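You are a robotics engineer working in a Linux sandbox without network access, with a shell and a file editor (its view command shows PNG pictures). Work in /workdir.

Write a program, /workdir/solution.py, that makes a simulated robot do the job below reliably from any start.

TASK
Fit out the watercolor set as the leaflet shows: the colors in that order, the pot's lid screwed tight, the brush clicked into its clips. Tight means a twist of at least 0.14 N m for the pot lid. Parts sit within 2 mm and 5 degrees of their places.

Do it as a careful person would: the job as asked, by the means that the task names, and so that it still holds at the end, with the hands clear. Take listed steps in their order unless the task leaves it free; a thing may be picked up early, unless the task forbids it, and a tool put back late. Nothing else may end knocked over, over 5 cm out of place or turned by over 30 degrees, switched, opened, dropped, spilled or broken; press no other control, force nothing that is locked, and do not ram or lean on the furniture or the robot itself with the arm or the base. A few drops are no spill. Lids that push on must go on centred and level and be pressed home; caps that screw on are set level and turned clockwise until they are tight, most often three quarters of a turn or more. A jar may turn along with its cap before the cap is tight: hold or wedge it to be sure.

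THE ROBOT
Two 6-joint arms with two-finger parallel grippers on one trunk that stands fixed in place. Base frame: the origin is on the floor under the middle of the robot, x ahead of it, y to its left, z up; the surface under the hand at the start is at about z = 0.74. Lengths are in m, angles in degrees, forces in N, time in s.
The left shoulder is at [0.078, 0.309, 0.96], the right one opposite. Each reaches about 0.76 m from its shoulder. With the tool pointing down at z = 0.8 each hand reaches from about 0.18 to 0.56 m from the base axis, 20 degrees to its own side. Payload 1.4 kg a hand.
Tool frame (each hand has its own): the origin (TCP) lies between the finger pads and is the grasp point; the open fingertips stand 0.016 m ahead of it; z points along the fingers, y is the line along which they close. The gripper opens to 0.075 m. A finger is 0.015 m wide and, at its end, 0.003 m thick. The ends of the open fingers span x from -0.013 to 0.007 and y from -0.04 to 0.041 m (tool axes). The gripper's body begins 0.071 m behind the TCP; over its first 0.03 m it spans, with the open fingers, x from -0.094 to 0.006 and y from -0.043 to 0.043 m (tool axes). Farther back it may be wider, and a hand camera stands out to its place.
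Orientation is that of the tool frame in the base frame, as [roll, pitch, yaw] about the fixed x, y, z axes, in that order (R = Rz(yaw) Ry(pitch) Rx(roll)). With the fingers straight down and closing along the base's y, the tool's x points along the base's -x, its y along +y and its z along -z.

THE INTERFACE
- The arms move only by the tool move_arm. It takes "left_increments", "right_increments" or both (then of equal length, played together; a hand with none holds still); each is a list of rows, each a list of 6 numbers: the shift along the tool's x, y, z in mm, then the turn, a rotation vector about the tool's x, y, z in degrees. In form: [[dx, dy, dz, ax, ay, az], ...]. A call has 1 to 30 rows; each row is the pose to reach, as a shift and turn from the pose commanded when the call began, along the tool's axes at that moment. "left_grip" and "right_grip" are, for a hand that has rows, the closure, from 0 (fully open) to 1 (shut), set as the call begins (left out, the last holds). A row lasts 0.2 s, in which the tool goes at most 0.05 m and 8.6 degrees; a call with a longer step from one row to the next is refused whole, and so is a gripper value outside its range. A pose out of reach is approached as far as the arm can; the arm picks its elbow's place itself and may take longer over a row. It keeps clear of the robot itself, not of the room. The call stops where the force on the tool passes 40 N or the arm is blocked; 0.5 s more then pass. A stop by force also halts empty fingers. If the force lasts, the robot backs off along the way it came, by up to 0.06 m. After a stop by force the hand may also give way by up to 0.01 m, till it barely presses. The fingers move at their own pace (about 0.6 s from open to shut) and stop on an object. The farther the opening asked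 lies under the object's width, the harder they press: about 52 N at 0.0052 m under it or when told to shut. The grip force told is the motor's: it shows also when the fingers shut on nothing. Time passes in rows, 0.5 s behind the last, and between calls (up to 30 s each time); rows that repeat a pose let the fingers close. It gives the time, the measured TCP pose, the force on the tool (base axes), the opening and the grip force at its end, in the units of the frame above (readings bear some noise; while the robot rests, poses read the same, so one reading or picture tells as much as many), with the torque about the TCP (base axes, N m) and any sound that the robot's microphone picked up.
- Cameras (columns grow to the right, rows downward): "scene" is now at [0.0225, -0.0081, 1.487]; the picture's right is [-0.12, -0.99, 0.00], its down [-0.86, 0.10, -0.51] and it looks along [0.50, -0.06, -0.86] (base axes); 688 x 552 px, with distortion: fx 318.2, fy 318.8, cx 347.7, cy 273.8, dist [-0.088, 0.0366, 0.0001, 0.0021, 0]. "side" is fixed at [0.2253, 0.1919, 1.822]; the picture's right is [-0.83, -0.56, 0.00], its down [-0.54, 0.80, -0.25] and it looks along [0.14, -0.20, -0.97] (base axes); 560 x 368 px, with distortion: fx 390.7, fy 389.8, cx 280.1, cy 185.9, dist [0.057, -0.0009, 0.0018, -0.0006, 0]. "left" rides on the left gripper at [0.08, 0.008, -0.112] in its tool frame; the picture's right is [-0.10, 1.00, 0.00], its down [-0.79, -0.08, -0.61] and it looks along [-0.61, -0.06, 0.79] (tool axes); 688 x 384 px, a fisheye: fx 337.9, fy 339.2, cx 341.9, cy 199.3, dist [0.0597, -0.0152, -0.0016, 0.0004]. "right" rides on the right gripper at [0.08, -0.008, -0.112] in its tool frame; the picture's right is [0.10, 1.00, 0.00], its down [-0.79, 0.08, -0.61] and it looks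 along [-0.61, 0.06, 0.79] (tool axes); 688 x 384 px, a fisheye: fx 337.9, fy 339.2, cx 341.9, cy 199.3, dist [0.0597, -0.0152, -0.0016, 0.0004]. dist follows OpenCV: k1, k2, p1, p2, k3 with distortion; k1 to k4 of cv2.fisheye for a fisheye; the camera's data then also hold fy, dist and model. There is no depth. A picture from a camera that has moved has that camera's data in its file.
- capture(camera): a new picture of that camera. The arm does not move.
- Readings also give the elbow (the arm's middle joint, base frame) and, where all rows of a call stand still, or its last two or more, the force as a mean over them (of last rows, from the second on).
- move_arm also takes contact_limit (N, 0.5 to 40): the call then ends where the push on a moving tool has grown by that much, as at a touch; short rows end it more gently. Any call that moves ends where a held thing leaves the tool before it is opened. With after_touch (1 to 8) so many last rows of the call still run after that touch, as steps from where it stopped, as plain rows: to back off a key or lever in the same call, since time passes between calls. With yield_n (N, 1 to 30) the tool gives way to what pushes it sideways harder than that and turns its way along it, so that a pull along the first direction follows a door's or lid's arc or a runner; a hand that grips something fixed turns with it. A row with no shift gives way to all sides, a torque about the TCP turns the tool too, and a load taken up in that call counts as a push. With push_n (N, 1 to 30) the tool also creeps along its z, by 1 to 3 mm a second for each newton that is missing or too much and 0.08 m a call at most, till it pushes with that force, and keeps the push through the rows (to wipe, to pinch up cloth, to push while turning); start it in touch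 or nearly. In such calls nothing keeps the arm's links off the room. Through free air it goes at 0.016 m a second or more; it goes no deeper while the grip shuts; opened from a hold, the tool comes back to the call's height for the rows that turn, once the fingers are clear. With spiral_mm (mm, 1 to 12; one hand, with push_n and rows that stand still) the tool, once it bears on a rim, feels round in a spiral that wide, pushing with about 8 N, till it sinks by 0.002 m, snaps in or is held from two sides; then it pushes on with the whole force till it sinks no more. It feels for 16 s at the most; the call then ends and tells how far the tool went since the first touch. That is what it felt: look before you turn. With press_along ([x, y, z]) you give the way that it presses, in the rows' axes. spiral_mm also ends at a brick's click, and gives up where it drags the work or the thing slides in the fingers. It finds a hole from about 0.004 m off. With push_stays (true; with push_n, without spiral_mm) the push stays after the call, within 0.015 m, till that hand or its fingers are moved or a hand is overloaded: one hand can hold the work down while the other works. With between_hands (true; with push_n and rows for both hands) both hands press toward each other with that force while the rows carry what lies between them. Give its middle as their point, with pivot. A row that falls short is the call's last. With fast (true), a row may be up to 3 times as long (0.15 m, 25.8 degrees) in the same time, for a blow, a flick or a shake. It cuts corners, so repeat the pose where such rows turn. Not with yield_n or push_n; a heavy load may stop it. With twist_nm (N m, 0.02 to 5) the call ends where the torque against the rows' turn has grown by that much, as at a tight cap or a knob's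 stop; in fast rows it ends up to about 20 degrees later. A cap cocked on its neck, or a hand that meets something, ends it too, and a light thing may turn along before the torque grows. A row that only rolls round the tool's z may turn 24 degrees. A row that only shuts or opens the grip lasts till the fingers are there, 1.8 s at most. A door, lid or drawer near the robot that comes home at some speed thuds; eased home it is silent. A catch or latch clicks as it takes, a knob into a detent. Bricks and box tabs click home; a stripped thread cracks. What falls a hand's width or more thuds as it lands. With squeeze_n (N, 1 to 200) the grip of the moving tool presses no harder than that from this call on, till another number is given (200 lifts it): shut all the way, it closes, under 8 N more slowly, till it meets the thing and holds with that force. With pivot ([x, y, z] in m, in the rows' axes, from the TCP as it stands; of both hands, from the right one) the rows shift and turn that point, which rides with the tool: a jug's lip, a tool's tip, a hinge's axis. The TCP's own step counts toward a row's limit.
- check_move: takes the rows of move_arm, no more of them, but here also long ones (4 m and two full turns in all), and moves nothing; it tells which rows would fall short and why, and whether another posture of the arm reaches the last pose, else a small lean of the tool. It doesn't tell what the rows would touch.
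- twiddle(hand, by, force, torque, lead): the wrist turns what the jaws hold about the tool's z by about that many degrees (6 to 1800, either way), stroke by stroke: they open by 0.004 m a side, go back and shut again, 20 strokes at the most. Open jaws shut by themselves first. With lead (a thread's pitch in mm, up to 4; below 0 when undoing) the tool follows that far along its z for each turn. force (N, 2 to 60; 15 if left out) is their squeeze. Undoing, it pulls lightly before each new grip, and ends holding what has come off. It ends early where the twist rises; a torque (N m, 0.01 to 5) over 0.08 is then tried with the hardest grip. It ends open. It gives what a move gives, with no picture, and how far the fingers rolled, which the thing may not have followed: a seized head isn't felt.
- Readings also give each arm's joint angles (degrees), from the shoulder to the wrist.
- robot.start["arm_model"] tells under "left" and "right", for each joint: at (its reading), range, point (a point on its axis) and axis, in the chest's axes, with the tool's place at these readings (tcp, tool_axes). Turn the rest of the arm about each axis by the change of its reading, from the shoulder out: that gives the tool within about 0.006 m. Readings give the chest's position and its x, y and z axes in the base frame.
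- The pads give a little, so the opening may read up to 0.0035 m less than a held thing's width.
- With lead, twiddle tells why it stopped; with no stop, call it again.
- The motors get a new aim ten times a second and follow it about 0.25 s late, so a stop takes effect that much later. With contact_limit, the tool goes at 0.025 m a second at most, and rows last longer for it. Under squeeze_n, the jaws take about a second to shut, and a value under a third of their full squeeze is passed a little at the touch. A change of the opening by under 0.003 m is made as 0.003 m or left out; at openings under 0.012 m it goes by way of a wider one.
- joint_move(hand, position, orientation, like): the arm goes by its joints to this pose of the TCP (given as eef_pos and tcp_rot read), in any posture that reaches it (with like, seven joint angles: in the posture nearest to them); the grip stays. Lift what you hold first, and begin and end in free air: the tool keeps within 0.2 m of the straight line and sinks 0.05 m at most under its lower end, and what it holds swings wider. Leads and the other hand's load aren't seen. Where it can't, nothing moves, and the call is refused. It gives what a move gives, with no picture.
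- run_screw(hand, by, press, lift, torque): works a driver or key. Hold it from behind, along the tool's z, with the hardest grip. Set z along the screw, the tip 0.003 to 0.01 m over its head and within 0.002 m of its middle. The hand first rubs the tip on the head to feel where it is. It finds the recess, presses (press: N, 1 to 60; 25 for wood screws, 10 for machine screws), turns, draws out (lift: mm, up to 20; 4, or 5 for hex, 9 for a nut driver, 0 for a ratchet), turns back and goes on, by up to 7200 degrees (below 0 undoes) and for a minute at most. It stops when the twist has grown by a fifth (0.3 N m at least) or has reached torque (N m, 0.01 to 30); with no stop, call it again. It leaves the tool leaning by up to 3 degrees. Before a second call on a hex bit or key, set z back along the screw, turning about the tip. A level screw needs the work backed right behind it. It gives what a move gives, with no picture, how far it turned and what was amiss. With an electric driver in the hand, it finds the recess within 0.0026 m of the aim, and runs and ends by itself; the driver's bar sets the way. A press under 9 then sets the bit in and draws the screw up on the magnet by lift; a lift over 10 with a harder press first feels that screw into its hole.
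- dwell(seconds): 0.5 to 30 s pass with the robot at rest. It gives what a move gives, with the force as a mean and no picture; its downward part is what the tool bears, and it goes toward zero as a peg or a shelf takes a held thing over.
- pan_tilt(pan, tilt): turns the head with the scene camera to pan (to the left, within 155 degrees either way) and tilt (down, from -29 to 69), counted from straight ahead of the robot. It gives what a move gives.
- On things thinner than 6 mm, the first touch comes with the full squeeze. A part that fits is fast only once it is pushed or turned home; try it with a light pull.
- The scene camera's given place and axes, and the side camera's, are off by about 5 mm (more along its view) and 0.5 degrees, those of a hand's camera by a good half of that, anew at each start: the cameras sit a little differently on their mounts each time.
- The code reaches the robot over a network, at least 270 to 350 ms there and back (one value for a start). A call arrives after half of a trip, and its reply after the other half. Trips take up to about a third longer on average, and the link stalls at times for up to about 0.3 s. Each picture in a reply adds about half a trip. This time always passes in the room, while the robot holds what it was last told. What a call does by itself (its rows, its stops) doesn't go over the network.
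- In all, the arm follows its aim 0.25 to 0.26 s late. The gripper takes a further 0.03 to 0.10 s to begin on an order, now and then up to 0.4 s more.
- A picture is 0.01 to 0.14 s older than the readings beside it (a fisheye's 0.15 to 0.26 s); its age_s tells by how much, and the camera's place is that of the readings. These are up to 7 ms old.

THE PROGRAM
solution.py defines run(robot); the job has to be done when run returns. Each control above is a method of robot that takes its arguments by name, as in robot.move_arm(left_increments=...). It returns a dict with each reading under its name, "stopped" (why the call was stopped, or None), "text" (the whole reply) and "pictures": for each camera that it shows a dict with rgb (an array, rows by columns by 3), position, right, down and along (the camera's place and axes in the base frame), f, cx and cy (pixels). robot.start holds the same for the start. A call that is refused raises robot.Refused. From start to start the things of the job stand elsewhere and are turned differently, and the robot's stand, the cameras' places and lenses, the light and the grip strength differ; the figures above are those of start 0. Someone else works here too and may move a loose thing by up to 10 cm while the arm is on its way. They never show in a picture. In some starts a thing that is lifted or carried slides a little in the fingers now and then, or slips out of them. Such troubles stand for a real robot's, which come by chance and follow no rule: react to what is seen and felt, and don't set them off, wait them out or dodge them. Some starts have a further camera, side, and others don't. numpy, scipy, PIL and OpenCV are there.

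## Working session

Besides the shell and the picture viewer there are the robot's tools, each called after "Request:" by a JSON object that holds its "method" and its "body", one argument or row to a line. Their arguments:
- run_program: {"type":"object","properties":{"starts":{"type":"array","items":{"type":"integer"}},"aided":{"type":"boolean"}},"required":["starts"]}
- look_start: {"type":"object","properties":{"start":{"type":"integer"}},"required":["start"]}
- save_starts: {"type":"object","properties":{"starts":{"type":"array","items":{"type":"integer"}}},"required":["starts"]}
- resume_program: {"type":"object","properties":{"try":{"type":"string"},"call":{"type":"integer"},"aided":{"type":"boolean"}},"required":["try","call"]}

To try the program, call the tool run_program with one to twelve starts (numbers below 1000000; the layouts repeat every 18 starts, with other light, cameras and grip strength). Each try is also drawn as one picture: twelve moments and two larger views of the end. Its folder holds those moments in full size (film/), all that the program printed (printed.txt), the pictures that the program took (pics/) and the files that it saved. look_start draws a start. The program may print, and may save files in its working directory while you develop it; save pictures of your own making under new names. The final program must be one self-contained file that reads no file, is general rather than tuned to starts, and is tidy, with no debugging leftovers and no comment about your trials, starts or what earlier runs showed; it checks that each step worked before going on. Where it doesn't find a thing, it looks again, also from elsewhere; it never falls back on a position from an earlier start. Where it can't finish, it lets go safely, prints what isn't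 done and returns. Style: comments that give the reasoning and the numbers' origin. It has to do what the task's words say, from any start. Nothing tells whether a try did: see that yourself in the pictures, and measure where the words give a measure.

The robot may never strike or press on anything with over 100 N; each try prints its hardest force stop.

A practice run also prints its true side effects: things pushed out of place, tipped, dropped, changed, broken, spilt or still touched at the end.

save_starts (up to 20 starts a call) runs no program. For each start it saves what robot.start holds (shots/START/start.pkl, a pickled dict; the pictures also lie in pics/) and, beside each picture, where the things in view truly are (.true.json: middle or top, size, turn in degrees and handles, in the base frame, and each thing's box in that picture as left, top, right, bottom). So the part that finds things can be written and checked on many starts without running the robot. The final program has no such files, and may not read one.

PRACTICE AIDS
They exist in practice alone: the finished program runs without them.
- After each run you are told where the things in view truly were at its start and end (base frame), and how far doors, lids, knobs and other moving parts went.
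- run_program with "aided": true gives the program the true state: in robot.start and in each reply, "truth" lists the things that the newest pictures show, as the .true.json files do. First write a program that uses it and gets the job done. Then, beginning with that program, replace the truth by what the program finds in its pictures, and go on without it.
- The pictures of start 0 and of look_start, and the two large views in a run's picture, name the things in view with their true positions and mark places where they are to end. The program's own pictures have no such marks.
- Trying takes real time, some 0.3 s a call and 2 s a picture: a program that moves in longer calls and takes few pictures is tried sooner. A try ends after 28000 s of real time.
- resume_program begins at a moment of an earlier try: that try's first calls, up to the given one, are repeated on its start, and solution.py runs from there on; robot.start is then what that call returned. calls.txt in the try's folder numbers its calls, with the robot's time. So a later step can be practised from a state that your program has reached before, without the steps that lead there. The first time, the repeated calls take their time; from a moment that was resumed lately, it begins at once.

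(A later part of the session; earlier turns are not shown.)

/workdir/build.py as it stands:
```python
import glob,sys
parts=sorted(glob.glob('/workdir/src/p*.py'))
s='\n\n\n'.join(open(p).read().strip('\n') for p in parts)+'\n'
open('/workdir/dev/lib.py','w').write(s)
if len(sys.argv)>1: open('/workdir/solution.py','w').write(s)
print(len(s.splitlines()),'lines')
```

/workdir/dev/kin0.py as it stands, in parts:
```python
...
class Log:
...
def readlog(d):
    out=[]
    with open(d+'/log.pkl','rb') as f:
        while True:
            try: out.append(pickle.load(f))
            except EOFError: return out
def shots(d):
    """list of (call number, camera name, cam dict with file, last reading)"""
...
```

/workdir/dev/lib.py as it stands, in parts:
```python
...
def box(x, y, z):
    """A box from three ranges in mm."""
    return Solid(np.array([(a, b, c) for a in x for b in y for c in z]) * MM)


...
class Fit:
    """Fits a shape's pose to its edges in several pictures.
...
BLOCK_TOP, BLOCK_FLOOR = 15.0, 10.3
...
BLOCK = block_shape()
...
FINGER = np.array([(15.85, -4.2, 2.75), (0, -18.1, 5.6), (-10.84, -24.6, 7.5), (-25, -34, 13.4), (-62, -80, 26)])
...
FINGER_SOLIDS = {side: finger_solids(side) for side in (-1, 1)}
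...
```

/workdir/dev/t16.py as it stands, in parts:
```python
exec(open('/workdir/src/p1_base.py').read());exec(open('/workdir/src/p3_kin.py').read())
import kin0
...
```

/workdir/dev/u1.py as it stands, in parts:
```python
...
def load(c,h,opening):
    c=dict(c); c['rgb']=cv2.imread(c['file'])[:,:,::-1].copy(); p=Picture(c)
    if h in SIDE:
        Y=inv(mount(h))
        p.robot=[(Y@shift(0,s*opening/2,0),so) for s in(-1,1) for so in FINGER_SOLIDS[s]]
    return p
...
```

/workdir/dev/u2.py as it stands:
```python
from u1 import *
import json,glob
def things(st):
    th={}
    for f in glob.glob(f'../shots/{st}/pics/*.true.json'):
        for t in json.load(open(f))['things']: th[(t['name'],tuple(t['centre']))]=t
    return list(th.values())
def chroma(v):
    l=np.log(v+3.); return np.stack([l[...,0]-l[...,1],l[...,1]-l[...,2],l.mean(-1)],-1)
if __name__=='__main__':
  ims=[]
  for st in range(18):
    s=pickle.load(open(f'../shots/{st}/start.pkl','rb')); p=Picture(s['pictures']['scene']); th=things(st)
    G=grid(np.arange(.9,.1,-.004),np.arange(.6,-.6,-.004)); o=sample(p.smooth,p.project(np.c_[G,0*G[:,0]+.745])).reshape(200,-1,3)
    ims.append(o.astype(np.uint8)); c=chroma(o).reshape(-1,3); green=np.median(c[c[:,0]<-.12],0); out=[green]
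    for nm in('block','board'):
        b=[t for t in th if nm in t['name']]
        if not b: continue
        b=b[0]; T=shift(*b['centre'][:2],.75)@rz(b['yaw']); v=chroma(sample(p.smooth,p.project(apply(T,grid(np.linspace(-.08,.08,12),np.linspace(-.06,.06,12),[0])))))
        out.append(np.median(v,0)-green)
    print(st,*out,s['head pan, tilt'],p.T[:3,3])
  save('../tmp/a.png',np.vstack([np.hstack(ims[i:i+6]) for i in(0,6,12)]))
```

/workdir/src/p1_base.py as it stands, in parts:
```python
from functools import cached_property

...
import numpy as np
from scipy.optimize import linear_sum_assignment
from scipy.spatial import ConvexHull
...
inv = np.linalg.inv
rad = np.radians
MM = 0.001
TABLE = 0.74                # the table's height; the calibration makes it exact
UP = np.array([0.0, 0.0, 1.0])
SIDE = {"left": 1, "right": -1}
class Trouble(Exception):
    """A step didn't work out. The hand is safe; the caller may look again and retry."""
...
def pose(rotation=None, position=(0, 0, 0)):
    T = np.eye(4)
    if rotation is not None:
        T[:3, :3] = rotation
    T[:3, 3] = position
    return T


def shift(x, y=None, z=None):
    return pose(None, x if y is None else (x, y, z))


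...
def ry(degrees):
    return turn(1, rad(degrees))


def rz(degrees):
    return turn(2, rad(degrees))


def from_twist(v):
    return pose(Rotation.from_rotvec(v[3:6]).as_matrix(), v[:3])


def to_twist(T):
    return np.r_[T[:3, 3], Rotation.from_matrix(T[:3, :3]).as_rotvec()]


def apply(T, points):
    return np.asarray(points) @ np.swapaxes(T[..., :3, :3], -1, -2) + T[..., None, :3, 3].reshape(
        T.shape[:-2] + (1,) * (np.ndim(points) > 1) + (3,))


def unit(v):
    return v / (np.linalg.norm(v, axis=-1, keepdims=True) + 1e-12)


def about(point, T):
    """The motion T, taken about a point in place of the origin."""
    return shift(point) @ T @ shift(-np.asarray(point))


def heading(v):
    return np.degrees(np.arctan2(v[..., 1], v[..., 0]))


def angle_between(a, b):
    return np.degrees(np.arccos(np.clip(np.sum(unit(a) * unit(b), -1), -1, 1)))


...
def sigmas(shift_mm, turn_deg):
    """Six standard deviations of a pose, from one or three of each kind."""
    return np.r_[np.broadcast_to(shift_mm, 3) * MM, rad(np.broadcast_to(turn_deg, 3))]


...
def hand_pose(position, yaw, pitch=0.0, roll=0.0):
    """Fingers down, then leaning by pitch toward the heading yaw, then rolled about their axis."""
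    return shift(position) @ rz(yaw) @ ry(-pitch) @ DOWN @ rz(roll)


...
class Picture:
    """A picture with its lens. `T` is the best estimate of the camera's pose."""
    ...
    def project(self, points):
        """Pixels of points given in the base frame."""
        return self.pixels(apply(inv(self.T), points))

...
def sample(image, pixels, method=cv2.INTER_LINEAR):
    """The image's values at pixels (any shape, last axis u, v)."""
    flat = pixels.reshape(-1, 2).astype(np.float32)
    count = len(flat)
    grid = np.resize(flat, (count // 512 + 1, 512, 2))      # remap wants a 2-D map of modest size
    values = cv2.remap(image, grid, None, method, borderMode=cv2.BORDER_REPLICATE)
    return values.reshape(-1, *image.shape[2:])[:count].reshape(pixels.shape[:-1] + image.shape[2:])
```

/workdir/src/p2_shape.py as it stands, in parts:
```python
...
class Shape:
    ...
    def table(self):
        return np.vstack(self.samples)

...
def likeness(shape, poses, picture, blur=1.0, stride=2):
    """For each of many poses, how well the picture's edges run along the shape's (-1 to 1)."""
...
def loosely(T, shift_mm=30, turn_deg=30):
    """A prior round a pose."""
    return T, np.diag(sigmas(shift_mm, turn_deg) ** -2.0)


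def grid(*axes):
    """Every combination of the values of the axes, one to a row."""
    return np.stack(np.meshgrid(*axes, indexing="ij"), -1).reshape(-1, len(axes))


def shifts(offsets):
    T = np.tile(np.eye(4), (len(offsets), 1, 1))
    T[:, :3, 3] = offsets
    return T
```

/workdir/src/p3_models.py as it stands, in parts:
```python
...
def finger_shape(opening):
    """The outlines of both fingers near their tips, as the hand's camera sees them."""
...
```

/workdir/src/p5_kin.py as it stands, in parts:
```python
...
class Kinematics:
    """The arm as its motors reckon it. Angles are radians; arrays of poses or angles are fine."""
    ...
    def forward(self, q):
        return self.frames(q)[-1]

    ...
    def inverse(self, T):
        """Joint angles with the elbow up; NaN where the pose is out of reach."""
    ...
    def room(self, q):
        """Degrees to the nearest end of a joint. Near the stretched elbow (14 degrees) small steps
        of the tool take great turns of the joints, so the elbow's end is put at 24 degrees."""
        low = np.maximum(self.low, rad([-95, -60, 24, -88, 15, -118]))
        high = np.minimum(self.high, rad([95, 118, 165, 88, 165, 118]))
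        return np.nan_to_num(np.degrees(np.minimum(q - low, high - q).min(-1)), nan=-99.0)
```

View /workdir/tmp/a.png

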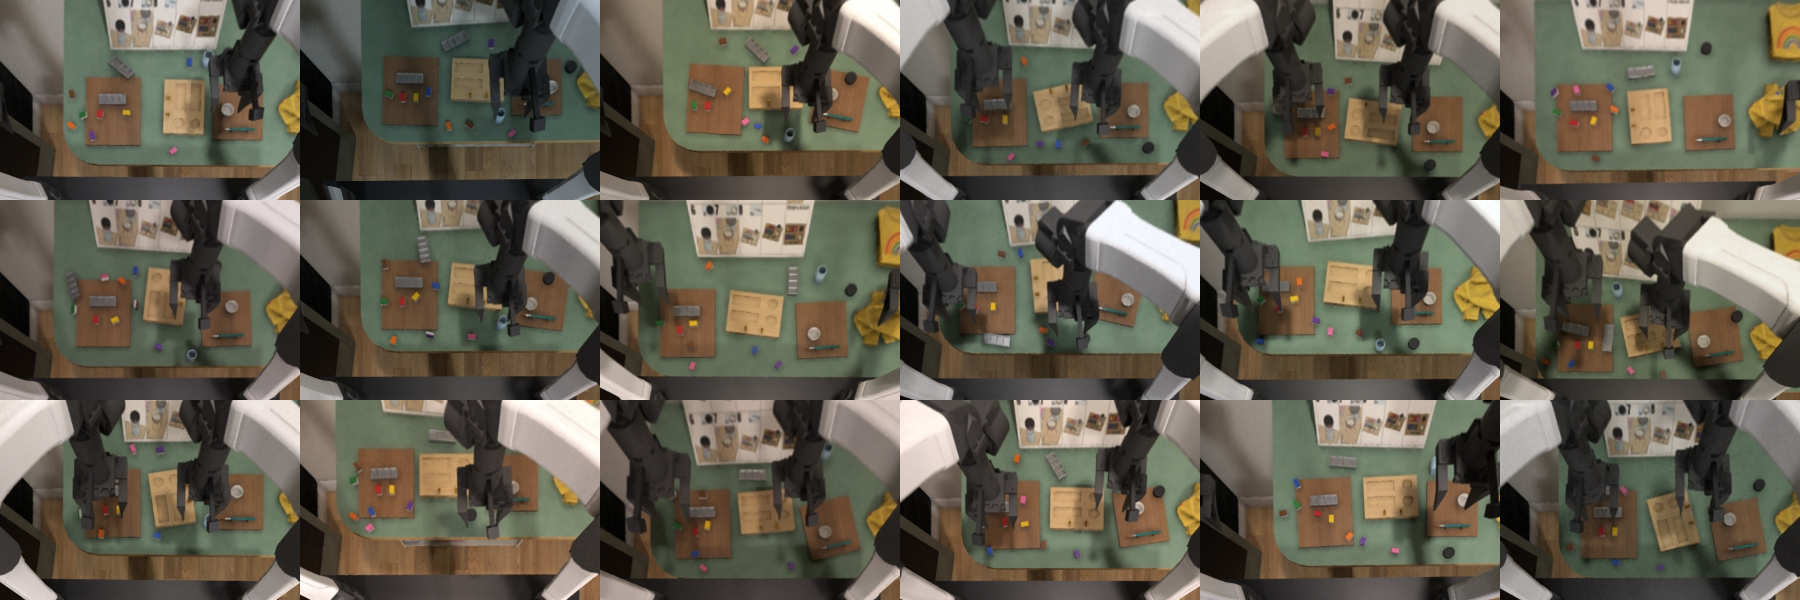

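```bash
cd /workdir && cat > src/p6_arm.py <<'E'
# ----------------------------------------------------------------------------
# An arm: where it truly is, and how to get it somewhere in spite of soft joints
# ----------------------------------------------------------------------------

class Arm:
    """Poses given to an arm are true poses of the hand (the frame of its fingers) in the base frame.
    q is what the joints read, aim what they were last told."""

    # Measured on the joints, in degrees: how far they trail their aim through friction, how far the
    # link trails the motor through play, and how far it bends for each N m of its own weight.
    FRICTION = rad([0.2, 0.85, 0.5, 0.55, 0.55, 0.42])
    PLAY = rad([0.15, 0.03, 0, 0, 0.06, 0.04])
    BENDING = rad([0, 0, 0, 0.5, 0.7, 0])
    # How far off the arm's foot, its joints' zeros and the camera's mount may be.
    DOUBT = np.r_[sigmas(10, (0.7, 0.7, 1.0)), rad([0.5, 0.7, 0.7, 2.5, 2.5, 2.5]), sigmas(2.5, 0.3)]

    def __init__(self, robot, name):
        self.robot, self.name, self.side = robot, name, SIDE[name]
        self.kin = Kinematics(robot.start["arm_model"][name], np.array(robot.start["chest position"]))
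        # The camera's pose in the hand's frame, as the robot's data give it until the fingers are seen.
        u, _, v = np.linalg.svd([[-0.0977 * self.side, -0.787, -0.6092],
                                 [0.9952, -0.0772 * self.side, -0.0599 * self.side], [0, -0.6121, 0.7907]])
        self.mount = self.lens = pose(u @ v, (0.08, 0.008 * self.side, -0.1123))
        self.errors = np.zeros(18)
        self.way = np.zeros(6)      # the direction in which each joint last moved
        self.q = None
        self.note(robot.start)
        self.aim = self.q
        self.sound = ""

    # -- where the hand is

    def note(self, reply):
        R = Rotation.from_euler("xyz", reply[self.name + "_tcp_rot"], degrees=True).as_matrix()
        q = self.kin.inverse(pose(R, reply[self.name + "_eef_pos"]))
        if np.isnan(q).any():
            q = rad(np.delete(reply[self.name + "_joint angles"], 2))
        if self.q is not None:
            self.way = np.clip(self.way + (q - self.q) / rad(0.15), -1, 1)
        self.q, self.opening = q, reply[self.name + "_opening"]

    def flex(self, q, way, errors):
        """What the links' true angles have over the readings."""
        frames = self.kin.frames(q)
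        weight = apply(frames[-1], (-0.044, 0, -0.1))        # the gripper's kilogram
        torque = np.zeros(np.shape(q))
        for joint, axis in ((3, 1), (4, 2)):
            lever = weight - frames[joint][..., :3, 3] + 0.4 * (frames[4] - frames[joint])[..., :3, 3]
            torque[..., joint] = (np.cross(lever, -9.81 * UP) * frames[joint][..., :3, axis]).sum(-1)
        return errors[6:12] - self.PLAY * way + self.BENDING * torque * self.kin.sign

    def camera_at(self, q, way, errors):
        foot = about(self.kin.foot, from_twist(errors[:6]))
        return foot @ self.kin.forward(q + self.flex(q, way, errors)) @ from_twist(errors[12:]) @ self.mount

    def hand_at(self, q, way=0):
        return self.camera_at(q, way, self.errors) @ inv(self.lens)

    @property
    def hand(self):
        return self.hand_at(self.q, self.way)

    def joints_for(self, hand):
        """The readings at which the hand is at a pose (or at each of many); NaN if out of reach."""
        foot = about(self.kin.foot, from_twist(self.errors[:6]))
        links = self.kin.inverse(inv(foot) @ hand @ self.lens @ inv(from_twist(self.errors[12:]) @ self.mount))
        return links - self.flex(links - self.errors[6:12], 0, self.errors)

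    def calibrate(self, sightings):
        """Fits the errors to (readings, ways, camera's pose, its covariance) from several postures.
        Returns what is left of each, in standard deviations."""
        q, way, seen, spread = (np.array(column) for column in zip(*sightings))
        whiten = np.linalg.cholesky(inv(2 * spread + np.diag(sigmas(0.45, 0.1) ** 2)))

        def left_over(x):
            twists = [to_twist(T) for T in inv(seen) @ self.camera_at(q, way, x * self.DOUBT)]
            return np.einsum("nij,ni->nj", whiten, twists)

        x = least_squares(lambda x: np.r_[left_over(x).ravel(), x], np.zeros(18), loss="soft_l1", f_scale=2).x
        self.errors = x * self.DOUBT
        return np.sqrt((left_over(x) ** 2).mean(1))

    def look(self):
        """A picture from the hand's camera. It is up to 0.26 s old, so the arm must have come to rest."""
        picture = Picture(self.robot.capture(camera=self.name)["pictures"][self.name])
        picture.T = self.hand @ self.lens
        picture.robot = [(inv(self.lens) @ shift(0, side * self.opening / 2, 0), solid)
                         for side, solids in FINGER_SOLIDS.items() for solid in solids]
        picture.border[292:, 150:540] = 1
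        return picture

    # -- moving

    def send(self, aims, opening=None, **options):
        """Plays joint aims as rows. Rows count from the last aim, so that is tracked here."""
        aims = np.array(aims)
        for part in np.array_split(aims, (len(aims) - 1) // 20 + 1):
            steps = inv(self.kin.forward(self.aim)) @ self.kin.forward(part)
            options[self.name + "_increments"] = [(to_twist(T) / sigmas(1, 1)).tolist() for T in steps]
            if opening is not None:
                options[self.name + "_grip"] = float(np.clip(1 - opening / 0.075, 0, 1))
            reply = self.robot.move_arm(**options)
            self.aim = part[-1]
            self.note(reply)
            self.reply = reply
            if reply["stopped"] or any("out of reach" in key for key in reply):
                print(self.name, "stopped:", reply["stopped"], [key for key in reply if "out of reach" in key])
                self.aim = self.q
                raise Trouble("the arm was stopped")
        return reply

    def rows(self, aims, pace=1.0):
        """Fills a path of joint aims out to rows of at most pace times 35 mm and 7 degrees, which
        start and end gently."""
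        corners = np.vstack([self.aim, aims])
        places = np.linspace(0, len(corners) - 1, 12 * len(corners))
        fine = np.stack([np.interp(places, np.arange(len(corners)), column) for column in corners.T], 1)
        T = self.kin.forward(fine)
        steps = np.array([to_twist(step) for step in inv(T[:-1]) @ T[1:]])
        effort = np.maximum(np.linalg.norm(steps[:, :3], axis=1) / 0.035, np.linalg.norm(steps[:, 3:], axis=1) / rad(7))
        effort = np.r_[0, np.cumsum(np.maximum(effort, 1e-6))] / pace
        count = int(np.ceil(effort[-1] + 1.5))
        speed = np.minimum(1, 0.35 * np.minimum(np.arange(1, count + 1), np.arange(count, 0, -1)))
        speed = speed if speed.sum() >= effort[-1] else np.r_[speed[:count // 2], 1, speed[count // 2:]]
        marks = np.cumsum(speed) / speed.sum() * effort[-1]
        return np.stack([np.interp(marks, effort, column) for column in fine.T], 1)

    def leads(self, path):
        """Aims that bring the joints along a path: each runs ahead by its friction and play."""
        aims, last, lead = [], self.q, self.aim - self.q
        for q in path:
            moves = np.abs(q - last) > rad(0.04)
            lead = np.where(moves, (0.85 * self.FRICTION + self.PLAY) * np.sign(q - last), lead)
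            aims.append(q + lead)
            last = np.where(moves, q, last)
        return np.array(aims)

    def swing(self, path, pace=1.0, **options):
        """Along a path of joint angles, through free air."""
        path = np.array(path)
        return self.send(self.rows(np.vstack([path[:-1], self.leads(path)[-1]]), pace), **options)

    def glide(self, target, step=8 * MM, **options):
        """In a straight line to a pose, slowing toward the end."""
        start = self.hand
        twist = to_twist(inv(start) @ target)
        count = int(max(np.linalg.norm(twist[:3]) / step, np.linalg.norm(twist[3:]) / rad(3))) + 2
        shares = np.sin(np.arange(1, count + 1) / count * np.pi / 2)
        path = self.joints_for(np.array([start @ from_twist(share * twist) for share in shares]))
        if (self.kin.room(path) < -3).any():
            raise Trouble("out of reach")
        return self.send(self.leads(path), **options)

    def grip(self, opening, **options):
        return self.send([self.aim], opening, **options)

    def restart(self, q):
        """Goes to a posture by the robot's own joint move, which makes the aim known for certain."""
        T = self.kin.forward(q)
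        self.note(self.robot.joint_move(hand=self.name, position=T[:3, 3].tolist(),
                                        orientation=Rotation.from_matrix(T[:3, :3]).as_euler("xyz", degrees=True).tolist()))
        self.aim = q
E
sed -i 's/from scipy.optimize import linear_sum_assignment/from scipy.optimize import least_squares, linear_sum_assignment/' src/p1_base.py
cat > src/p4_find.py <<'E'
# ----------------------------------------------------------------------------
# Finding things
# ----------------------------------------------------------------------------

def tones(rgb):
    """Log red over green, log green over blue and log lightness. Shadows hardly change the first two."""
    light = np.log(rgb + 3.0)
    return np.stack([light[..., 0] - light[..., 1], light[..., 1] - light[..., 2], light.mean(-1)], -1)


def best_poses(poses, scores, count, apart=8 * MM):
    """The best few poses that differ from one another."""
    chosen = []
    for i in np.argsort(-scores)[:400]:
        if all(np.linalg.norm(to_twist(inv(T) @ poses[i]) * [1, 1, 1, 0.02, 0.02, 0.02]) > apart for T in chosen):
            chosen.append(poses[i])
        if len(chosen) == count:
            break
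    return chosen


def lying_flat(T, slide_mm=30, spin_deg=30):
    """A prior for a thing that lies flat at the height of T."""
    return T, np.diag(sigmas((slide_mm, slide_mm, 0.3), (0.1, 0.1, spin_deg)) ** -2.0)


def block_in_scene(picture):
    """The block's pose from the head's picture, or None: a light wooden rectangle on the green table."""
    cell = 5 * MM
    xs, ys = np.arange(0.12, 0.9, cell), np.arange(-0.5, 0.5, cell)
    plan = tones(sample(picture.smooth, picture.project(grid(xs, ys, [TABLE + BLOCK_TOP * MM])))).reshape(len(xs), -1, 3)
    plan = plan - np.median(plan[plan[..., 0] < np.percentile(plan[..., 0], 25)], 0)
    wood = ((plan[..., 0] > 0.2) & (plan[..., 1] > 0)) * (1 + np.clip(plan[..., 2], -0.6, 0.6))
    offsets = grid(np.arange(-32, 33) * cell, np.arange(-32, 33) * cell, [0])
    yaws, maps = np.arange(0, 180, 5), []
    for yaw in yaws:
        beyond = (np.abs(apply(rz(-yaw), offsets)[:, :2]) - (0.105, 0.08)).max(1).reshape(65, 65)
        ring = (beyond > 0) & (beyond < 0.02)
        maps.append(cv2.filter2D(wood, -1, (beyond <= 0) / (beyond <= 0).sum() - ring / ring.sum()))
    best, fits = np.max(maps, 0), []
    for _ in range(3):
        i, j = np.unravel_index(best.argmax(), best.shape)
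        rough = shift(xs[i], ys[j], TABLE) @ rz(yaws[np.argmax(np.array(maps)[:, i, j])])
        best[max(i - 16, 0):i + 16, max(j - 16, 0):j + 16] = -1
        for T in (rough, rough @ rz(180)):
            fits.append(Fit(BLOCK, T, [picture], lying_flat(T), (4, 3, 2, 2), wobble=sigmas(0.01, 0.01)))
    fit = max(fits, key=lambda f: f.support)
    return fit if fit.support > 0.2 else None


def block_in_view(picture, T, doubt):
    """Fits the block, thought to be at T, in a hand's picture whose direction is off by up to doubt degrees."""
    turns = rad(grid(*(np.arange(-doubt, doubt + 0.1, step) for step in (1, 1, 2))))
    poses = picture.T @ np.array([from_twist(np.r_[0, 0, 0, v]) for v in turns]) @ inv(picture.T) @ T
    fits = [Fit(BLOCK, guess, [picture], loosely(guess, 20, 4), (10, 7, 5, 3, 2, 2), wobble=sigmas(0.01, 0.01))
            for guess in best_poses(poses, likeness(BLOCK, poses, picture, blur=3, stride=3), 3)]
    return max(fits, key=lambda f: f.support)


def lens_from_fingers(lens, views):
    """The camera's pose in the hand's frame, from (picture, opening) pairs that show empty fingers."""
    poses = shifts(grid(*[np.arange(-6, 6.1, 1.0) * MM] * 3))
    pictures = [copy(picture) for picture, _ in views]
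    for picture in pictures:
        picture.T, picture.robot = lens, []
    shapes = [finger_shape(opening) for _, opening in views]
    T = poses[np.argmax(sum(likeness(s, poses, p, blur=1.5, stride=1) for s, p in zip(shapes, pictures)))]
    start, information = np.eye(4), np.diag(sigmas(2.5, 0.2) ** -2.0)
    for shape, picture in zip(shapes, pictures):
        fit = Fit(shape, T, [picture], (start, information), (3, 2, 2), wobble=sigmas(0.1, 0.01))
        T = start = fit.T
        information = inv(fit.spread)
    return inv(T) @ lens
E
sed -i 's/^from functools import cached_property/from copy import copy\nfrom functools import cached_property/' src/p1_base.py
python build.py
cat > dev/u3.py <<'E'
from u2 import *
class FakeRobot:
    def __init__(s,start): s.start=start
for st in(8,5,11,4):
    d=f'../runs/005_start{st}'; S=kin0.shots(d); L=kin0.readlog(d); b=[t for t in L[0][2]['truth'] if 'block' in t['name']][0]
    sc=[s for s in S if s[1]=='scene']; t0=time.time()
    p=load(sc[0][2],'scene',0); f=block_in_scene(p); B=f.T; print(st,'scene',f.support,B[:3,3],heading(B[:3,0]),b['centre'],b['yaw'],time.time()-t0)
    for h in SIDE:
        arm=Arm(FakeRobot(L[0][2]),h); sight=[]; sup=[]; t0=time.time()
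        rows={}
        for name,kw,r in L[1:]:
            if 'clock' in r: arm.note(r)
            rows[r['n']]=(arm.q,arm.way)
        V=[s for s in S if s[1]==h and abs(s[3][h+'_eef_pos'][1])<.42]
        for k,(n,_,c,rd,tr) in enumerate(V[::2]):
            arm.q,arm.way=rows[n]; p=load(c,h,rd[h+'_opening']); p.border[292:,150:540]=1; p.T=arm.hand@arm.lens
            f=block_in_view(p,B,8 if len(sight)<2 else 3); sup.append(f.support)
            X=inv(f.T)@p.T  # camera in block
            Xi=inv(X); R=Xi[:3,:3]; t=Xi[:3,3]; Ad=np.block([[R,np.cross(np.eye(3),t)@R],[np.zeros((3,3)),R]])
            sight.append((arm.q,arm.way,B@X,Ad@f.spread@Ad.T))
            if k<7: res=arm.calibrate(sight)
        print(h,np.array(sup),time.time()-t0); print('  res',res,'\n  err',arm.errors*np.r_[U,[57.3]*6,U])
        E=np.array([to_twist(inv(s[2]@inv(arm.lens))@arm.camera_at(s[0],s[1],arm.errors)@inv(arm.lens)) for s in sight[7:]])*U
        print('  holdout',np.sqrt((E**2).mean(0)))
        F=[s for s in S if s[1]==h and abs(s[3][h+'_eef_pos'][1])>.42]
        for vs in([F[0],F[2]],[F[4],F[1]],V[:2],V[4:6]):
            t0=time.time(); Y=lens_from_fingers(arm.mount,[(load(s[2],h,s[3][h+'_opening']),s[3][h+'_opening']) for s in vs]); print('  lens',to_twist(Y@inv(arm.mount))*U,[s[3][h+'_opening'] for s in vs],round(time.time()-t0,1))
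E
cd dev && python u3.py
```

```text
823 lines
8 scene 0.7172588395219205 [ 0.44 -0.02  0.74] -96.99856831203464 [0.432, -0.013, 0.755] -97.0 0.18143987655639648
left [0.75 0.7  0.74 0.84 0.74 0.78 0.78 0.74 0.73 0.85 0.82 0.71 0.77 0.73 0.74 0.8  0.84 0.78 0.8  0.76 0.74] 3.7290217876434326
  res [0.18 0.57 0.31 0.65 0.54 0.5  1.01] 
  err [-0.71  2.53  1.7   0.04 -0.53 -0.41  0.1   0.96 -0.33 -2.96 -0.1   2.61 -2.87  1.52  1.83  0.14  0.2  -0.05]
  holdout [0.57 0.95 0.34 0.35 0.32 0.14]
  lens [-1.89  1.18  2.44  0.06  0.13 -0.06] [0.056, 0.019] 0.2
  lens [-1.61  1.23  2.1   0.07  0.18  0.01] [0.075, 0.0381] 0.1
  lens [-1.54  1.21  1.95  0.12  0.17 -0.06] [0.075, 0.075] 0.2
  lens [-1.54  1.22  1.99  0.04  0.18  0.  ] [0.075, 0.075] 0.2
right [0.84 0.72 0.73 0.8  0.82 0.74 0.83 0.77 0.78 0.8  0.78 0.72 0.74 0.81 0.78 0.76 0.81 0.83 0.77 0.85 0.81] 3.351144313812256
  res [0.4  0.52 0.59 1.12 1.1  0.31 0.44] 
  err [17.46 -4.39 -1.46  0.04 -0.53 -0.08 -0.02  0.63  0.1   1.51  0.43  2.68 -0.4   0.71 -1.55 -0.01 -0.03  0.03]
  holdout [0.53 0.66 0.62 0.3  0.34 0.1 ]
  lens [ 0.16  0.63 -0.42 -0.03  0.04 -0.13] [0.056, 0.019] 0.1
  lens [ 0.4   0.6  -0.75 -0.03  0.02 -0.13] [0.075, 0.0381] 0.1
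  lens [ 0.41  0.65 -0.83 -0.03  0.04 -0.1 ] [0.075, 0.075] 0.2
  lens [ 0.42  0.64 -0.79 -0.05  0.05 -0.11] [0.075, 0.075] 0.2
5 scene 0.6425225098747107 [0.43 0.   0.74] -175.4700051056318 [0.448, -0.007, 0.755] -176.0 0.15814638137817383
left [0.77 0.76 0.78 0.83 0.82 0.71 0.75 0.7  0.71 0.74 0.77 0.8  0.68 0.77 0.81 0.79 0.71 0.75 0.76 0.72 0.76] 3.4817910194396973
  res [1.38 0.44 0.58 0.83 0.59 0.99 1.79] 
  err [-26.72   6.51  -2.98  -0.12  -0.51   0.36  -0.09   0.62  -0.36  -1.84  -0.04  -3.22  -1.99   0.87  -1.37  -0.27  -0.16   0.03]
  holdout [0.43 0.54 0.43 0.23 0.19 0.16]
  lens [-0.82  0.4   0.76 -0.1  -0.03 -0.1 ] [0.0559, 0.019] 0.1
  lens [-0.5   0.49 -0.   -0.07 -0.06 -0.06] [0.0746, 0.0379] 0.1
  lens [-0.46  0.62  0.14 -0.06 -0.    0.04] [0.0749, 0.0749] 0.2
  lens [-0.4   0.64 -0.03 -0.03  0.    0.03] [0.0749, 0.0749] 0.2
right [0.79 0.79 0.75 0.66 0.75 0.77 0.78 0.74 0.73 0.81 0.78 0.71 0.69 0.81 0.75 0.77 0.79 0.8  0.74 0.79 0.78] 3.385270595550537
  res [1.37 0.29 0.7  0.96 0.89 1.28 0.49] 
  err [-8.76  6.81 -3.7  -0.37 -0.89  1.32  0.29  0.52  0.3   0.12  2.4   1.95 -2.59  0.95 -1.17  0.1  -0.05  0.02]
  holdout [0.75 1.23 0.86 0.25 0.2  0.14]
  lens [-1.02  0.83  1.82  0.01 -0.09 -0.03] [0.0559, 0.019] 0.1
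  lens [-0.89  0.8   1.48 -0.02 -0.09 -0.04] [0.0744, 0.0379] 0.1
  lens [-0.84  0.82  1.53 -0.06 -0.09 -0.02] [0.0749, 0.0749] 0.2
  lens [-0.85  0.8   1.45 -0.02 -0.1  -0.05] [0.0749, 0.0749] 0.2
11 scene 0.7237405429395551 [0.37 0.   0.74] -77.76208298441799 [0.37, -0.006, 0.755] -78.0 0.15840649604797363
left [0.75 0.73 0.8  0.82 0.79 0.75 0.75 0.77 0.72 0.8  0.77 0.71 0.76 0.73 0.79 0.75 0.79 0.84 0.79 0.79 0.74] 3.263230085372925
  res [0.47 0.21 0.56 1.06 0.84 0.61 0.67] 
  err [ 4.42  6.96 -4.5   0.17 -0.66 -0.2   0.05  0.54  0.08  0.7   0.29 -2.14  0.37  1.98 -2.49 -0.14 -0.07  0.01]
  holdout [0.67 0.91 0.69 0.35 0.42 0.17]
  lens [ 1.72  1.84  0.7  -0.16 -0.05  0.1 ] [0.0561, 0.0191] 0.1
  lens [ 1.71  1.85  0.68 -0.16 -0.05  0.12] [0.0749, 0.038] 0.1
  lens [ 1.75  1.93  0.81 -0.15 -0.05  0.19] [0.0749, 0.0749] 0.2
  lens [ 1.73  1.91  0.76 -0.14 -0.08  0.16] [0.0749, 0.0749] 0.2
right [0.79 0.74 0.79 0.83 0.83 0.75 0.77 0.81 0.7  0.84 0.82 0.81 0.73 0.74 0.8  0.47 0.72 0.73 0.77 0.75 0.71] 3.444044589996338
  res [0.52 0.53 0.43 0.43 0.62 0.46 1.05] 
  err [-13.83   5.23   0.16  -0.48  -1.22  -0.45  -0.11   1.03   0.24  -3.46  -0.75   3.06  -0.1   -1.07   0.28   0.04  -0.1    0.05]
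  holdout [0.65 1.43 0.56 0.56 0.24 0.3 ]
  lens [ 1.11 -0.98  2.   -0.06 -0.02 -0.03] [0.0561, 0.0191] 0.2
  lens [ 1.04 -0.95  2.04 -0.1   0.    0.06] [0.0749, 0.038] 0.1
  lens [ 1.06 -0.94  1.9  -0.1  -0.07  0.04] [0.0749, 0.0749] 0.2
  lens [ 1.01 -0.94  1.93 -0.12 -0.07  0.04] [0.0749, 0.0749] 0.2
4 scene 0.7173280846138412 [ 0.41 -0.09  0.74] 82.82614180441607 [0.405, -0.085, 0.755] 83.0 0.1712968349456787
left [0.75 0.7  0.67 0.72 0.77 0.73 0.75 0.65 0.69 0.8  0.69 0.76 0.7  0.78 0.62 0.68 0.74 0.71 0.76 0.72 0.76] 3.4798636436462402
  res [0.85 0.93 0.48 0.88 0.73 0.62 1.25] 
  err [ 8.79  0.28 -0.04  0.18 -0.84  0.06 -0.01  1.    0.4  -0.98 -1.55  2.83 -3.48  3.57  3.29 -0.25  0.05 -0.07]
  holdout [0.72 0.84 0.3  0.23 0.3  0.1 ]
  lens [-2.35  3.86  5.87 -0.1   0.03  0.09] [0.056, 0.0191] 0.1
  lens [-2.09  3.88  5.32 -0.19  0.04  0.1 ] [0.0749, 0.038] 0.1
  lens [-2.14  3.95  5.66 -0.23  0.12  0.21] [0.0751, 0.0751] 0.2
  lens [-2.15  3.93  5.82 -0.2   0.09  0.2 ] [0.0751, 0.0751] 0.2
right [0.77 0.75 0.76 0.69 0.77 0.69 0.74 0.67 0.71 0.76 0.77 0.73 0.79 0.69 0.78 0.8  0.69 0.79 0.77 0.75 0.73] 3.308950662612915
  res [0.55 1.42 0.57 0.71 0.44 0.44 0.79] 
  err [ 8.04 -5.29 -3.86  0.12 -1.05  0.01  0.    0.78  0.5  -0.28  0.25  1.06 -4.11 -2.08 -0.36 -0.15  0.16  0.04]
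  holdout [0.59 0.85 0.59 0.28 0.2  0.12]
  lens [-2.49 -2.31  2.53 -0.19  0.01 -0.12] [0.056, 0.0191] 0.1
  lens [-2.34 -2.33  2.06 -0.1   0.02 -0.12] [0.0749, 0.038] 0.1
  lens [-2.15 -2.24  1.82 -0.11  0.03 -0.01] [0.0751, 0.0751] 0.2
  lens [-2.17 -2.22  1.94 -0.11 -0.   -0.05] [0.0751, 0.0751] 0.2
```

```bash
cd /workdir && cat > src/p7_terrain.py <<'E'
# ----------------------------------------------------------------------------
# What is in the way
# ----------------------------------------------------------------------------

def hand_points(opening, side):
    """Points on the fingertips, and points on the rest of the gripper and its camera."""
    tips, body = [], []
    for z in (15.85, 13, 10, 6, 2, -3, -9, -16, -25, -37, -50, -62):
        back, thickness = (np.interp(-z, -FINGER[:, 0], FINGER[:, k]) for k in (1, 2))
        half = opening / MM / 2 + np.array([0, thickness])
        across = np.linspace(back, 7, 5 if z > -20 else 7)
        (tips if z > -20 else body).append(grid(across, np.r_[half, -half], [z]))
    body.append(grid(np.linspace(-94, 6, 7), np.linspace(-56, 56, 8), [-71, -101]))
    body.append(grid([-80, -44, -8], [-36, 0, 36], [-135, -170]))
    body.append(np.array([88, 8 * side, -122]) + apply(ry(-37.7), grid(*[[-14, 0, 14]] * 3)))
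    body.append(grid([20, 40, 60], [0], [-125]))
    return np.vstack(tips) * MM, np.vstack(body) * MM


class Terrain:
    """The height of whatever stands on each spot of the table."""

    CELL = 2 * MM
    XS, YS = np.arange(0.0, 1.0, CELL), np.arange(-0.8, 0.8, CELL)

    def __init__(self, heights=None):
        self.heights = np.full((len(self.XS), len(self.YS)), TABLE, np.float32) if heights is None else heights.copy()
        self.grown = {}

    def cells(self, points):
        return (points[..., :2] - (self.XS[0], self.YS[0])) / self.CELL

    def add(self, T, solids):
        for solid in solids:
            corners = apply(T, solid.corners)
            mask = np.zeros(self.heights.shape, np.uint8)
            cv2.fillConvexPoly(mask, cv2.convexHull(np.round(self.cells(corners)[:, ::-1] * 8).astype(np.int32)), 1, shift=3)
            self.heights[mask > 0] = np.maximum(self.heights[mask > 0], corners[:, 2].max())
        self.grown = {}
        return self

    def under(self, points, margin):
        """The greatest height within margin of each point."""
        size = 2 * int(round(margin / self.CELL)) + 1
        if size not in self.grown:
            self.grown[size] = cv2.dilate(self.heights, cv2.getStructuringElement(cv2.MORPH_ELLIPSE, (size, size)))
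        i, j = np.moveaxis(np.round(self.cells(np.nan_to_num(points))).astype(int), -1, 0)
        return self.grown[size][np.clip(i, 0, len(self.XS) - 1), np.clip(j, 0, len(self.YS) - 1)]

    def clearance(self, poses, points, margin):
        """How high the points, carried by each pose, stay over everything within margin."""
        placed = apply(poses, points)
        return (placed[..., 2] - self.under(placed, margin)).min(-1)


def furnishings(picture):
    """The leaflet, the wall and the shirts: large patches in the head's picture that are neither green
    nor wood. Seen from above and the front, each such patch covers the thing's foot."""
    terrain = Terrain()
    spots = grid(Terrain.XS, Terrain.YS, [TABLE])
    plan = tones(sample(picture.smooth, picture.project(spots))).reshape(len(Terrain.XS), -1, 3)
    plan = plan - np.median(plan[plan[..., 0] < np.percentile(plan[..., 0], 10)], 0)
    yellow = (plan[..., 0] > 0.15) & (plan[..., 1] > 0.5)
    pale = (plan[..., 0] > 0.08) & (plan[..., 1] < 0.02) & (Terrain.XS[:, None] > 0.55)
    for mask, height in ((yellow, 0.07), (pale, 0.35)):
        thick = cv2.morphologyEx(mask.astype(np.uint8), cv2.MORPH_OPEN, np.ones((3, 3), np.uint8))
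        outlines, _ = cv2.findContours(thick, cv2.RETR_EXTERNAL, cv2.CHAIN_APPROX_SIMPLE)
        filled = cv2.drawContours(np.zeros_like(thick), outlines, -1, 1, -1)
        filled = cv2.morphologyEx(filled, cv2.MORPH_CLOSE, np.ones((9, 9), np.uint8))
        large = cv2.morphologyEx(filled, cv2.MORPH_OPEN, cv2.getStructuringElement(cv2.MORPH_ELLIPSE, (31, 31)))
        terrain.heights[large > 0] = TABLE + height
    return terrain


def clear_of_robot(poses, points):
    """How far the points stay from the robot's own platform and mast."""
    x, y, z = np.moveaxis(apply(poses, points), -1, 0)
    return np.minimum(np.maximum(x - 0.165, z - 0.92), np.hypot(x, y) - 0.09).min(-1)


def route(arm, goal, terrain, load=None, height=12 * MM):
    """A path of joint angles from where the arm is to a pose, lifted as far as it takes to keep
    the hand and its load that height over everything on the way. None if there is none."""
    points = np.vstack([*hand_points(arm.opening, arm.side), *([] if load is None else [load])])
    ends = np.array([arm.hand, goal])
    allowed = np.minimum(terrain.clearance(ends, points, 8 * MM) - MM, height)
    for lift in (0, 0.015, 0.03, 0.05, 0.08, 0.12, 0.17):
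        level = ends[:, 2, 3].min() + lift
        over = shifts(np.maximum(level - ends[:, 2, 3], 0)[:, None] * UP) @ ends
        down = arm.joints_for(shifts(np.linspace(1, 0, 4)[:, None] * (over[1] - goal)[:3, 3]) @ goal)
        up = arm.joints_for(shifts(np.linspace(0, 1, 4)[:, None] * (over[0] - ends[0])[:3, 3]) @ ends[0])
        across = up[-1] + np.linspace(0, 1, 40)[:, None] * (down[0] - up[-1])
        if np.isnan(across).any() or arm.kin.room(down).min() < -3:
            continue
        poses = arm.hand_at(across)
        # Close to either end the hand may be as low as it is there.
        away = np.array([np.linalg.norm(apply(poses, points) - apply(T, points), axis=-1).max(-1) for T in over])
        needed = np.minimum(height, (allowed[:, None] + np.maximum(away - 4 * MM, 0)).min(0))
        if (terrain.clearance(poses, points, 8 * MM) >= needed).all() and clear_of_robot(poses, points).min() > -0.01:
            return np.vstack([up[1:], across[4:-1:5], down])
    return None
E
python - <<'E'
s=open('/workdir/src/p6_arm.py').read()
s=s.replace("DOUBT = np.r_[sigmas(10, (0.7, 0.7, 1.0)), rad([0.5, 0.7, 0.7, 2.5, 2.5, 2.5]), sigmas(2.5, 0.3)]",
"""DOUBT = np.r_[sigmas((15, 10, 4), (0.3, 0.4, 1.0)), rad([0.5, 0.4, 0.5, 2.5, 2.5, 2.5]), sigmas((0.6, 0.5, 1.2), 0.15)]
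    # Under its own weight the whole arm leans back and the shoulder gives.
    USUAL = np.r_[0, 0, -2 * MM, rad([0, -0.7, 0]), rad([0, 0.7, 0, 0, 0, 0]), -1.4 * MM, 0, -1.8 * MM, 0, 0, 0]""")
s=s.replace("self.mount = self.lens = pose","self.lens = pose").replace("self.errors = np.zeros(18)","self.errors = self.USUAL")
s=s.replace("""    def camera_at(self, q, way, errors):
        foot = about(self.kin.foot, from_twist(errors[:6]))
        return foot @ self.kin.forward(q + self.flex(q, way, errors)) @ from_twist(errors[12:]) @ self.mount

    def hand_at(self, q, way=0):
        return self.camera_at(q, way, self.errors) @ inv(self.lens)
""","""    def hand_at(self, q, way=0, errors=None):
        errors = self.errors if errors is None else errors
        foot = about(self.kin.foot, from_twist(errors[:6]))
        return foot @ self.kin.forward(q + self.flex(q, way, errors)) @ from_twist(errors[12:])
""")
s=s.replace("inv(foot) @ hand @ self.lens @ inv(from_twist(self.errors[12:]) @ self.mount)","inv(foot) @ hand @ inv(from_twist(self.errors[12:]))")
s=s.replace("inv(seen) @ self.camera_at(q, way, x * self.DOUBT)]","inv(seen) @ self.hand_at(q, way, self.USUAL + x * self.DOUBT) @ self.lens]")
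s=s.replace("self.errors = x * self.DOUBT","self.errors = self.USUAL + x * self.DOUBT")
s=s.replace("its joints' zeros and the camera's mount may be","its joints' zeros and the fingers' seat may be")
open('/workdir/src/p6_arm.py','w').write(s)
s=open('/workdir/src/p1_base.py').read()
s=s.replace('''def apply(T, points):''','''def adjoint(T):
    """Carries twists from a frame at T into the frame that T is given in."""
    R = T[:3, :3]
    return np.block([[R, np.cross(np.eye(3), T[:3, 3]) @ R], [np.zeros((3, 3)), R]])


def apply(T, points):''')
open('/workdir/src/p1_base.py','w').write(s)
E
cat > src/p8_bench.py <<'E'
# ----------------------------------------------------------------------------
# The bench: what is known about the scene, and looking at it
# ----------------------------------------------------------------------------

class Bench:
    def __init__(self, robot):
        self.robot = robot
        self.arms = [Arm(robot, name) for name in SIDE]
        self.block = None
        self.fixed = Terrain()
        self.parts = []
        self.busy = None            # the arm that is out over the table
        self.pictures = []

    def terrain(self, without=None):
        terrain = Terrain(self.fixed.heights).add(self.block, BLOCK.solids)
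        for part in self.parts:
            if part is not without and part.T is not None:
                terrain.add(part.T, part.shape.solids)
        return terrain

    def unexplored(self):
        """The terrain while the loose things aren't known: none is taller than the pot on a board."""
        return Terrain(np.maximum(self.fixed.heights, TABLE + 0.06))

    @staticmethod
    def rest_pose(arm):
        return hand_pose((0.22, 0.5 * arm.side, 0.97), 50 * arm.side)

    def travel(self, arm, goal, terrain, load=None, **options):
        """Brings an arm to a pose, once the other is out of its way."""
        if self.busy not in (None, arm):
            self.park(self.busy)
        self.busy = arm
        path = route(arm, goal, terrain, load)
        if path is None:
            raise Trouble("no way there")
        arm.swing(path, **options)

    def park(self, arm):
        self.travel(arm, self.rest_pose(arm), self.terrain() if self.parts else self.unexplored())
        arm.restart(arm.q)
        self.busy = None

    def viewpoints(self, arm, target, terrain, distances, pitches):
        """Poses that the arm can take and from which the target shows clear of the fingers."""
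        yaw, pitch, distance = grid(np.arange(-180, 180, 15), pitches, distances).T
        poses = hand_pose((0, 0, 0), yaw, pitch)
        cameras = poses @ arm.lens
        sight = cameras[:, :3, :3] @ unit(np.array([0, -0.25, 1]))
        poses[:, :3, 3] = target - distance[:, None] * sight - cameras[:, :3, 3]
        q = arm.joints_for(poses)
        points = np.vstack(hand_points(0.075, arm.side))
        fine = (arm.kin.room(q) > 6) & (terrain.clearance(poses, points, 25 * MM) > 15 * MM)
        fine &= clear_of_robot(poses, points) > 0.02
        return poses[fine], q[fine]

    def calibrate(self, arm):
        """Looks at the block from postures as unlike as can be, to learn where the hand truly is."""
        terrain = self.unexplored()
        poses, q = self.viewpoints(arm, self.block[:3, 3], terrain, (0.21, 0.27), (-15, 0, 15, 30))
        chosen = [np.abs(q - np.median(q, 0)).sum(1).argmin()]
        while len(chosen) < min(8, len(q)):
            chosen.append(np.linalg.norm((q[:, None] - q[chosen]) * (2, 2, 2, 2, 2, 1), axis=-1).min(1).argmax())
        sightings, pictures = [], []
        for i in chosen[:1] + sorted(chosen[1:], key=lambda i: q[i, 5]):
            self.travel(arm, poses[i], terrain, opening=0.075)
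            picture = arm.look()
            if not pictures:
                arm.lens = lens_from_fingers(arm.lens, [(picture, arm.opening)])
            fit = block_in_view(picture, self.block, 8 if len(sightings) < 1 else 4)
            print("  view", round(fit.support, 2), round(fit.seen), np.degrees(arm.q).round())
            if fit.support > 0.55 and fit.seen > 100:
                seen = inv(picture.T) @ fit.T
                sightings.append((arm.q, arm.way, self.block @ inv(seen), adjoint(seen) @ fit.spread @ adjoint(seen).T))
                left_over = arm.calibrate(sightings)
                picture.T = sightings[-1][2]
            pictures.append(picture)
        print("  left over", left_over.round(2))
        return len(sightings) >= 5 and np.sort(left_over)[-2] < 2.5

    def set_up(self):
        for arm in self.arms:
            arm.restart(arm.joints_for(self.rest_pose(arm)))
        self.robot.pan_tilt(pan=0, tilt=58)
        scene = Picture(self.robot.capture(camera="scene")["pictures"]["scene"])
        self.block = block_in_scene(scene).T
        self.fixed = furnishings(scene)
E
python build.py && cat > solution.py <<'E'
import sys; sys.path.insert(0,'/workdir/dev')
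from lib import *
from kin0 import Log
import pickle
np.set_printoptions(precision=2,suppress=True,linewidth=200)
U=np.r_[[1e3]*3,[57.3]*3]
def run(robot):
    robot=Log(robot); b=Bench(robot); b.set_up()
    truth=robot.capture(camera='scene')['truth']
    out=dict(truth=truth,survey=[],close=[],block=b.block,fixed=b.fixed.heights)
    def keep(p):
        p=copy(p); p.smooth=None; p.__dict__.pop('grain',None); return p
    for arm in b.arms:
        print(arm.name,b.calibrate(arm),arm.errors*np.r_[U,[57.3]*6,U])
        ter=b.unexplored()
        for x,y in((.3,.05),(.47,.08),(.62,.08),(.6,.3),(.44,.32),(.28,.3)):
            t=np.array([x,y*arm.side,TABLE])
            P,q=b.viewpoints(arm,t,ter,(.26,),(-15,0,15,30))
            if not len(P): print('no view',t); continue
            cam=(P@arm.lens)[:,:3,3]; cost=angle_between(cam-t,UP)+np.degrees(abs(q[:,5]))*.1+np.degrees(abs(q[:,4]-np.pi/2))*.1
            b.travel(arm,P[cost.argmin()],ter); out['survey'].append((arm.name,keep(arm.look())))
    pickle.dump(out,open('data.pkl','wb'))
    if abs(b.block[0,3]-.44)<.015 and abs(heading(b.block[:3,0])+97)<3:
      ter=Terrain(b.fixed.heights).add(b.block,BLOCK.solids)
      for t in truth:
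        if 'board' in t['name'] or 'leaf' in t['name'] or 'block' in t['name'] or 'shirt' in t['name']: continue
        c=np.array(t['centre']); s=np.array(t['size'])*500+12
        ter.add(shift(c)@rz(t['yaw']),[box((-s[0],s[0]),(-s[1],s[1]),(-5,s[2]-12))])
      ter.heights=np.maximum(ter.heights,.75)
      def pick(nm,near): return min((t for t in truth if nm in t['name']),key=lambda t:np.linalg.norm(np.subtract(t['centre'][:2],near)))
      L,R=b.arms
      jobs=[(R,'pot',pick('water pot',(0,0))['centre']),(R,'lid',pick('lid',(0,0))['centre']),(R,'dish',pick('dish',(0,0))['centre']),(R,'brush',pick('travel',(0,0))['centre']),
            (R,'clips',apply(b.block,(.004,-.064,.025))),(L,'rack',pick('rack',(.44,.25))['centre']),(L,'cake',pick('cake',(.366,.279))['centre'])]
      for arm,nm,c in jobs:
        c=np.array(c); P,q=b.viewpoints(arm,c,ter,(.13,.15,.17,.19),(-20,0,20,35))
        cam=(P@arm.lens)[:,:3,3]; d=np.linalg.norm(cam-c,axis=1); u=unit(cam-c)
        ch=[(d+.3*(1-u[:,2])).argmin()]
        while len(ch)<6: ch.append((np.linalg.norm(u[:,None]-u[ch],axis=-1).min(1)-4*d).argmax())
        for i in sorted(ch,key=lambda i:q[i,5]):
            try: b.travel(arm,P[i],ter)
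            except Trouble as e: print(nm,e); continue
            out['close'].append((nm,c,keep(arm.look())))
      pickle.dump(out,open('data.pkl','wb'))
      # how near the robot may the hand come
      for arm in b.arms:
        b.travel(arm,hand_pose((.33,.2*arm.side,.9),0),b.unexplored()); T0=arm.kin.forward(arm.aim)
        if arm.side<0: break
        for y in(.4,.3,.15,0,-.1):
          for yaw,z in((0,.76),(90,.76),(0,.84),(0,.9)):
            xs=np.arange(.36,.11,-.01); Ts=[hand_pose((x,y,z),yaw if y>.2 else -yaw) for x in xs]
            r=robot.check_move(left_increments=[(to_twist(inv(T0)@T)/sigmas(1,1)).tolist() for T in Ts])
            print(y,yaw,z,r['text'][-230:])
    b.park(b.busy)
E
```

```text
1022 lines
```

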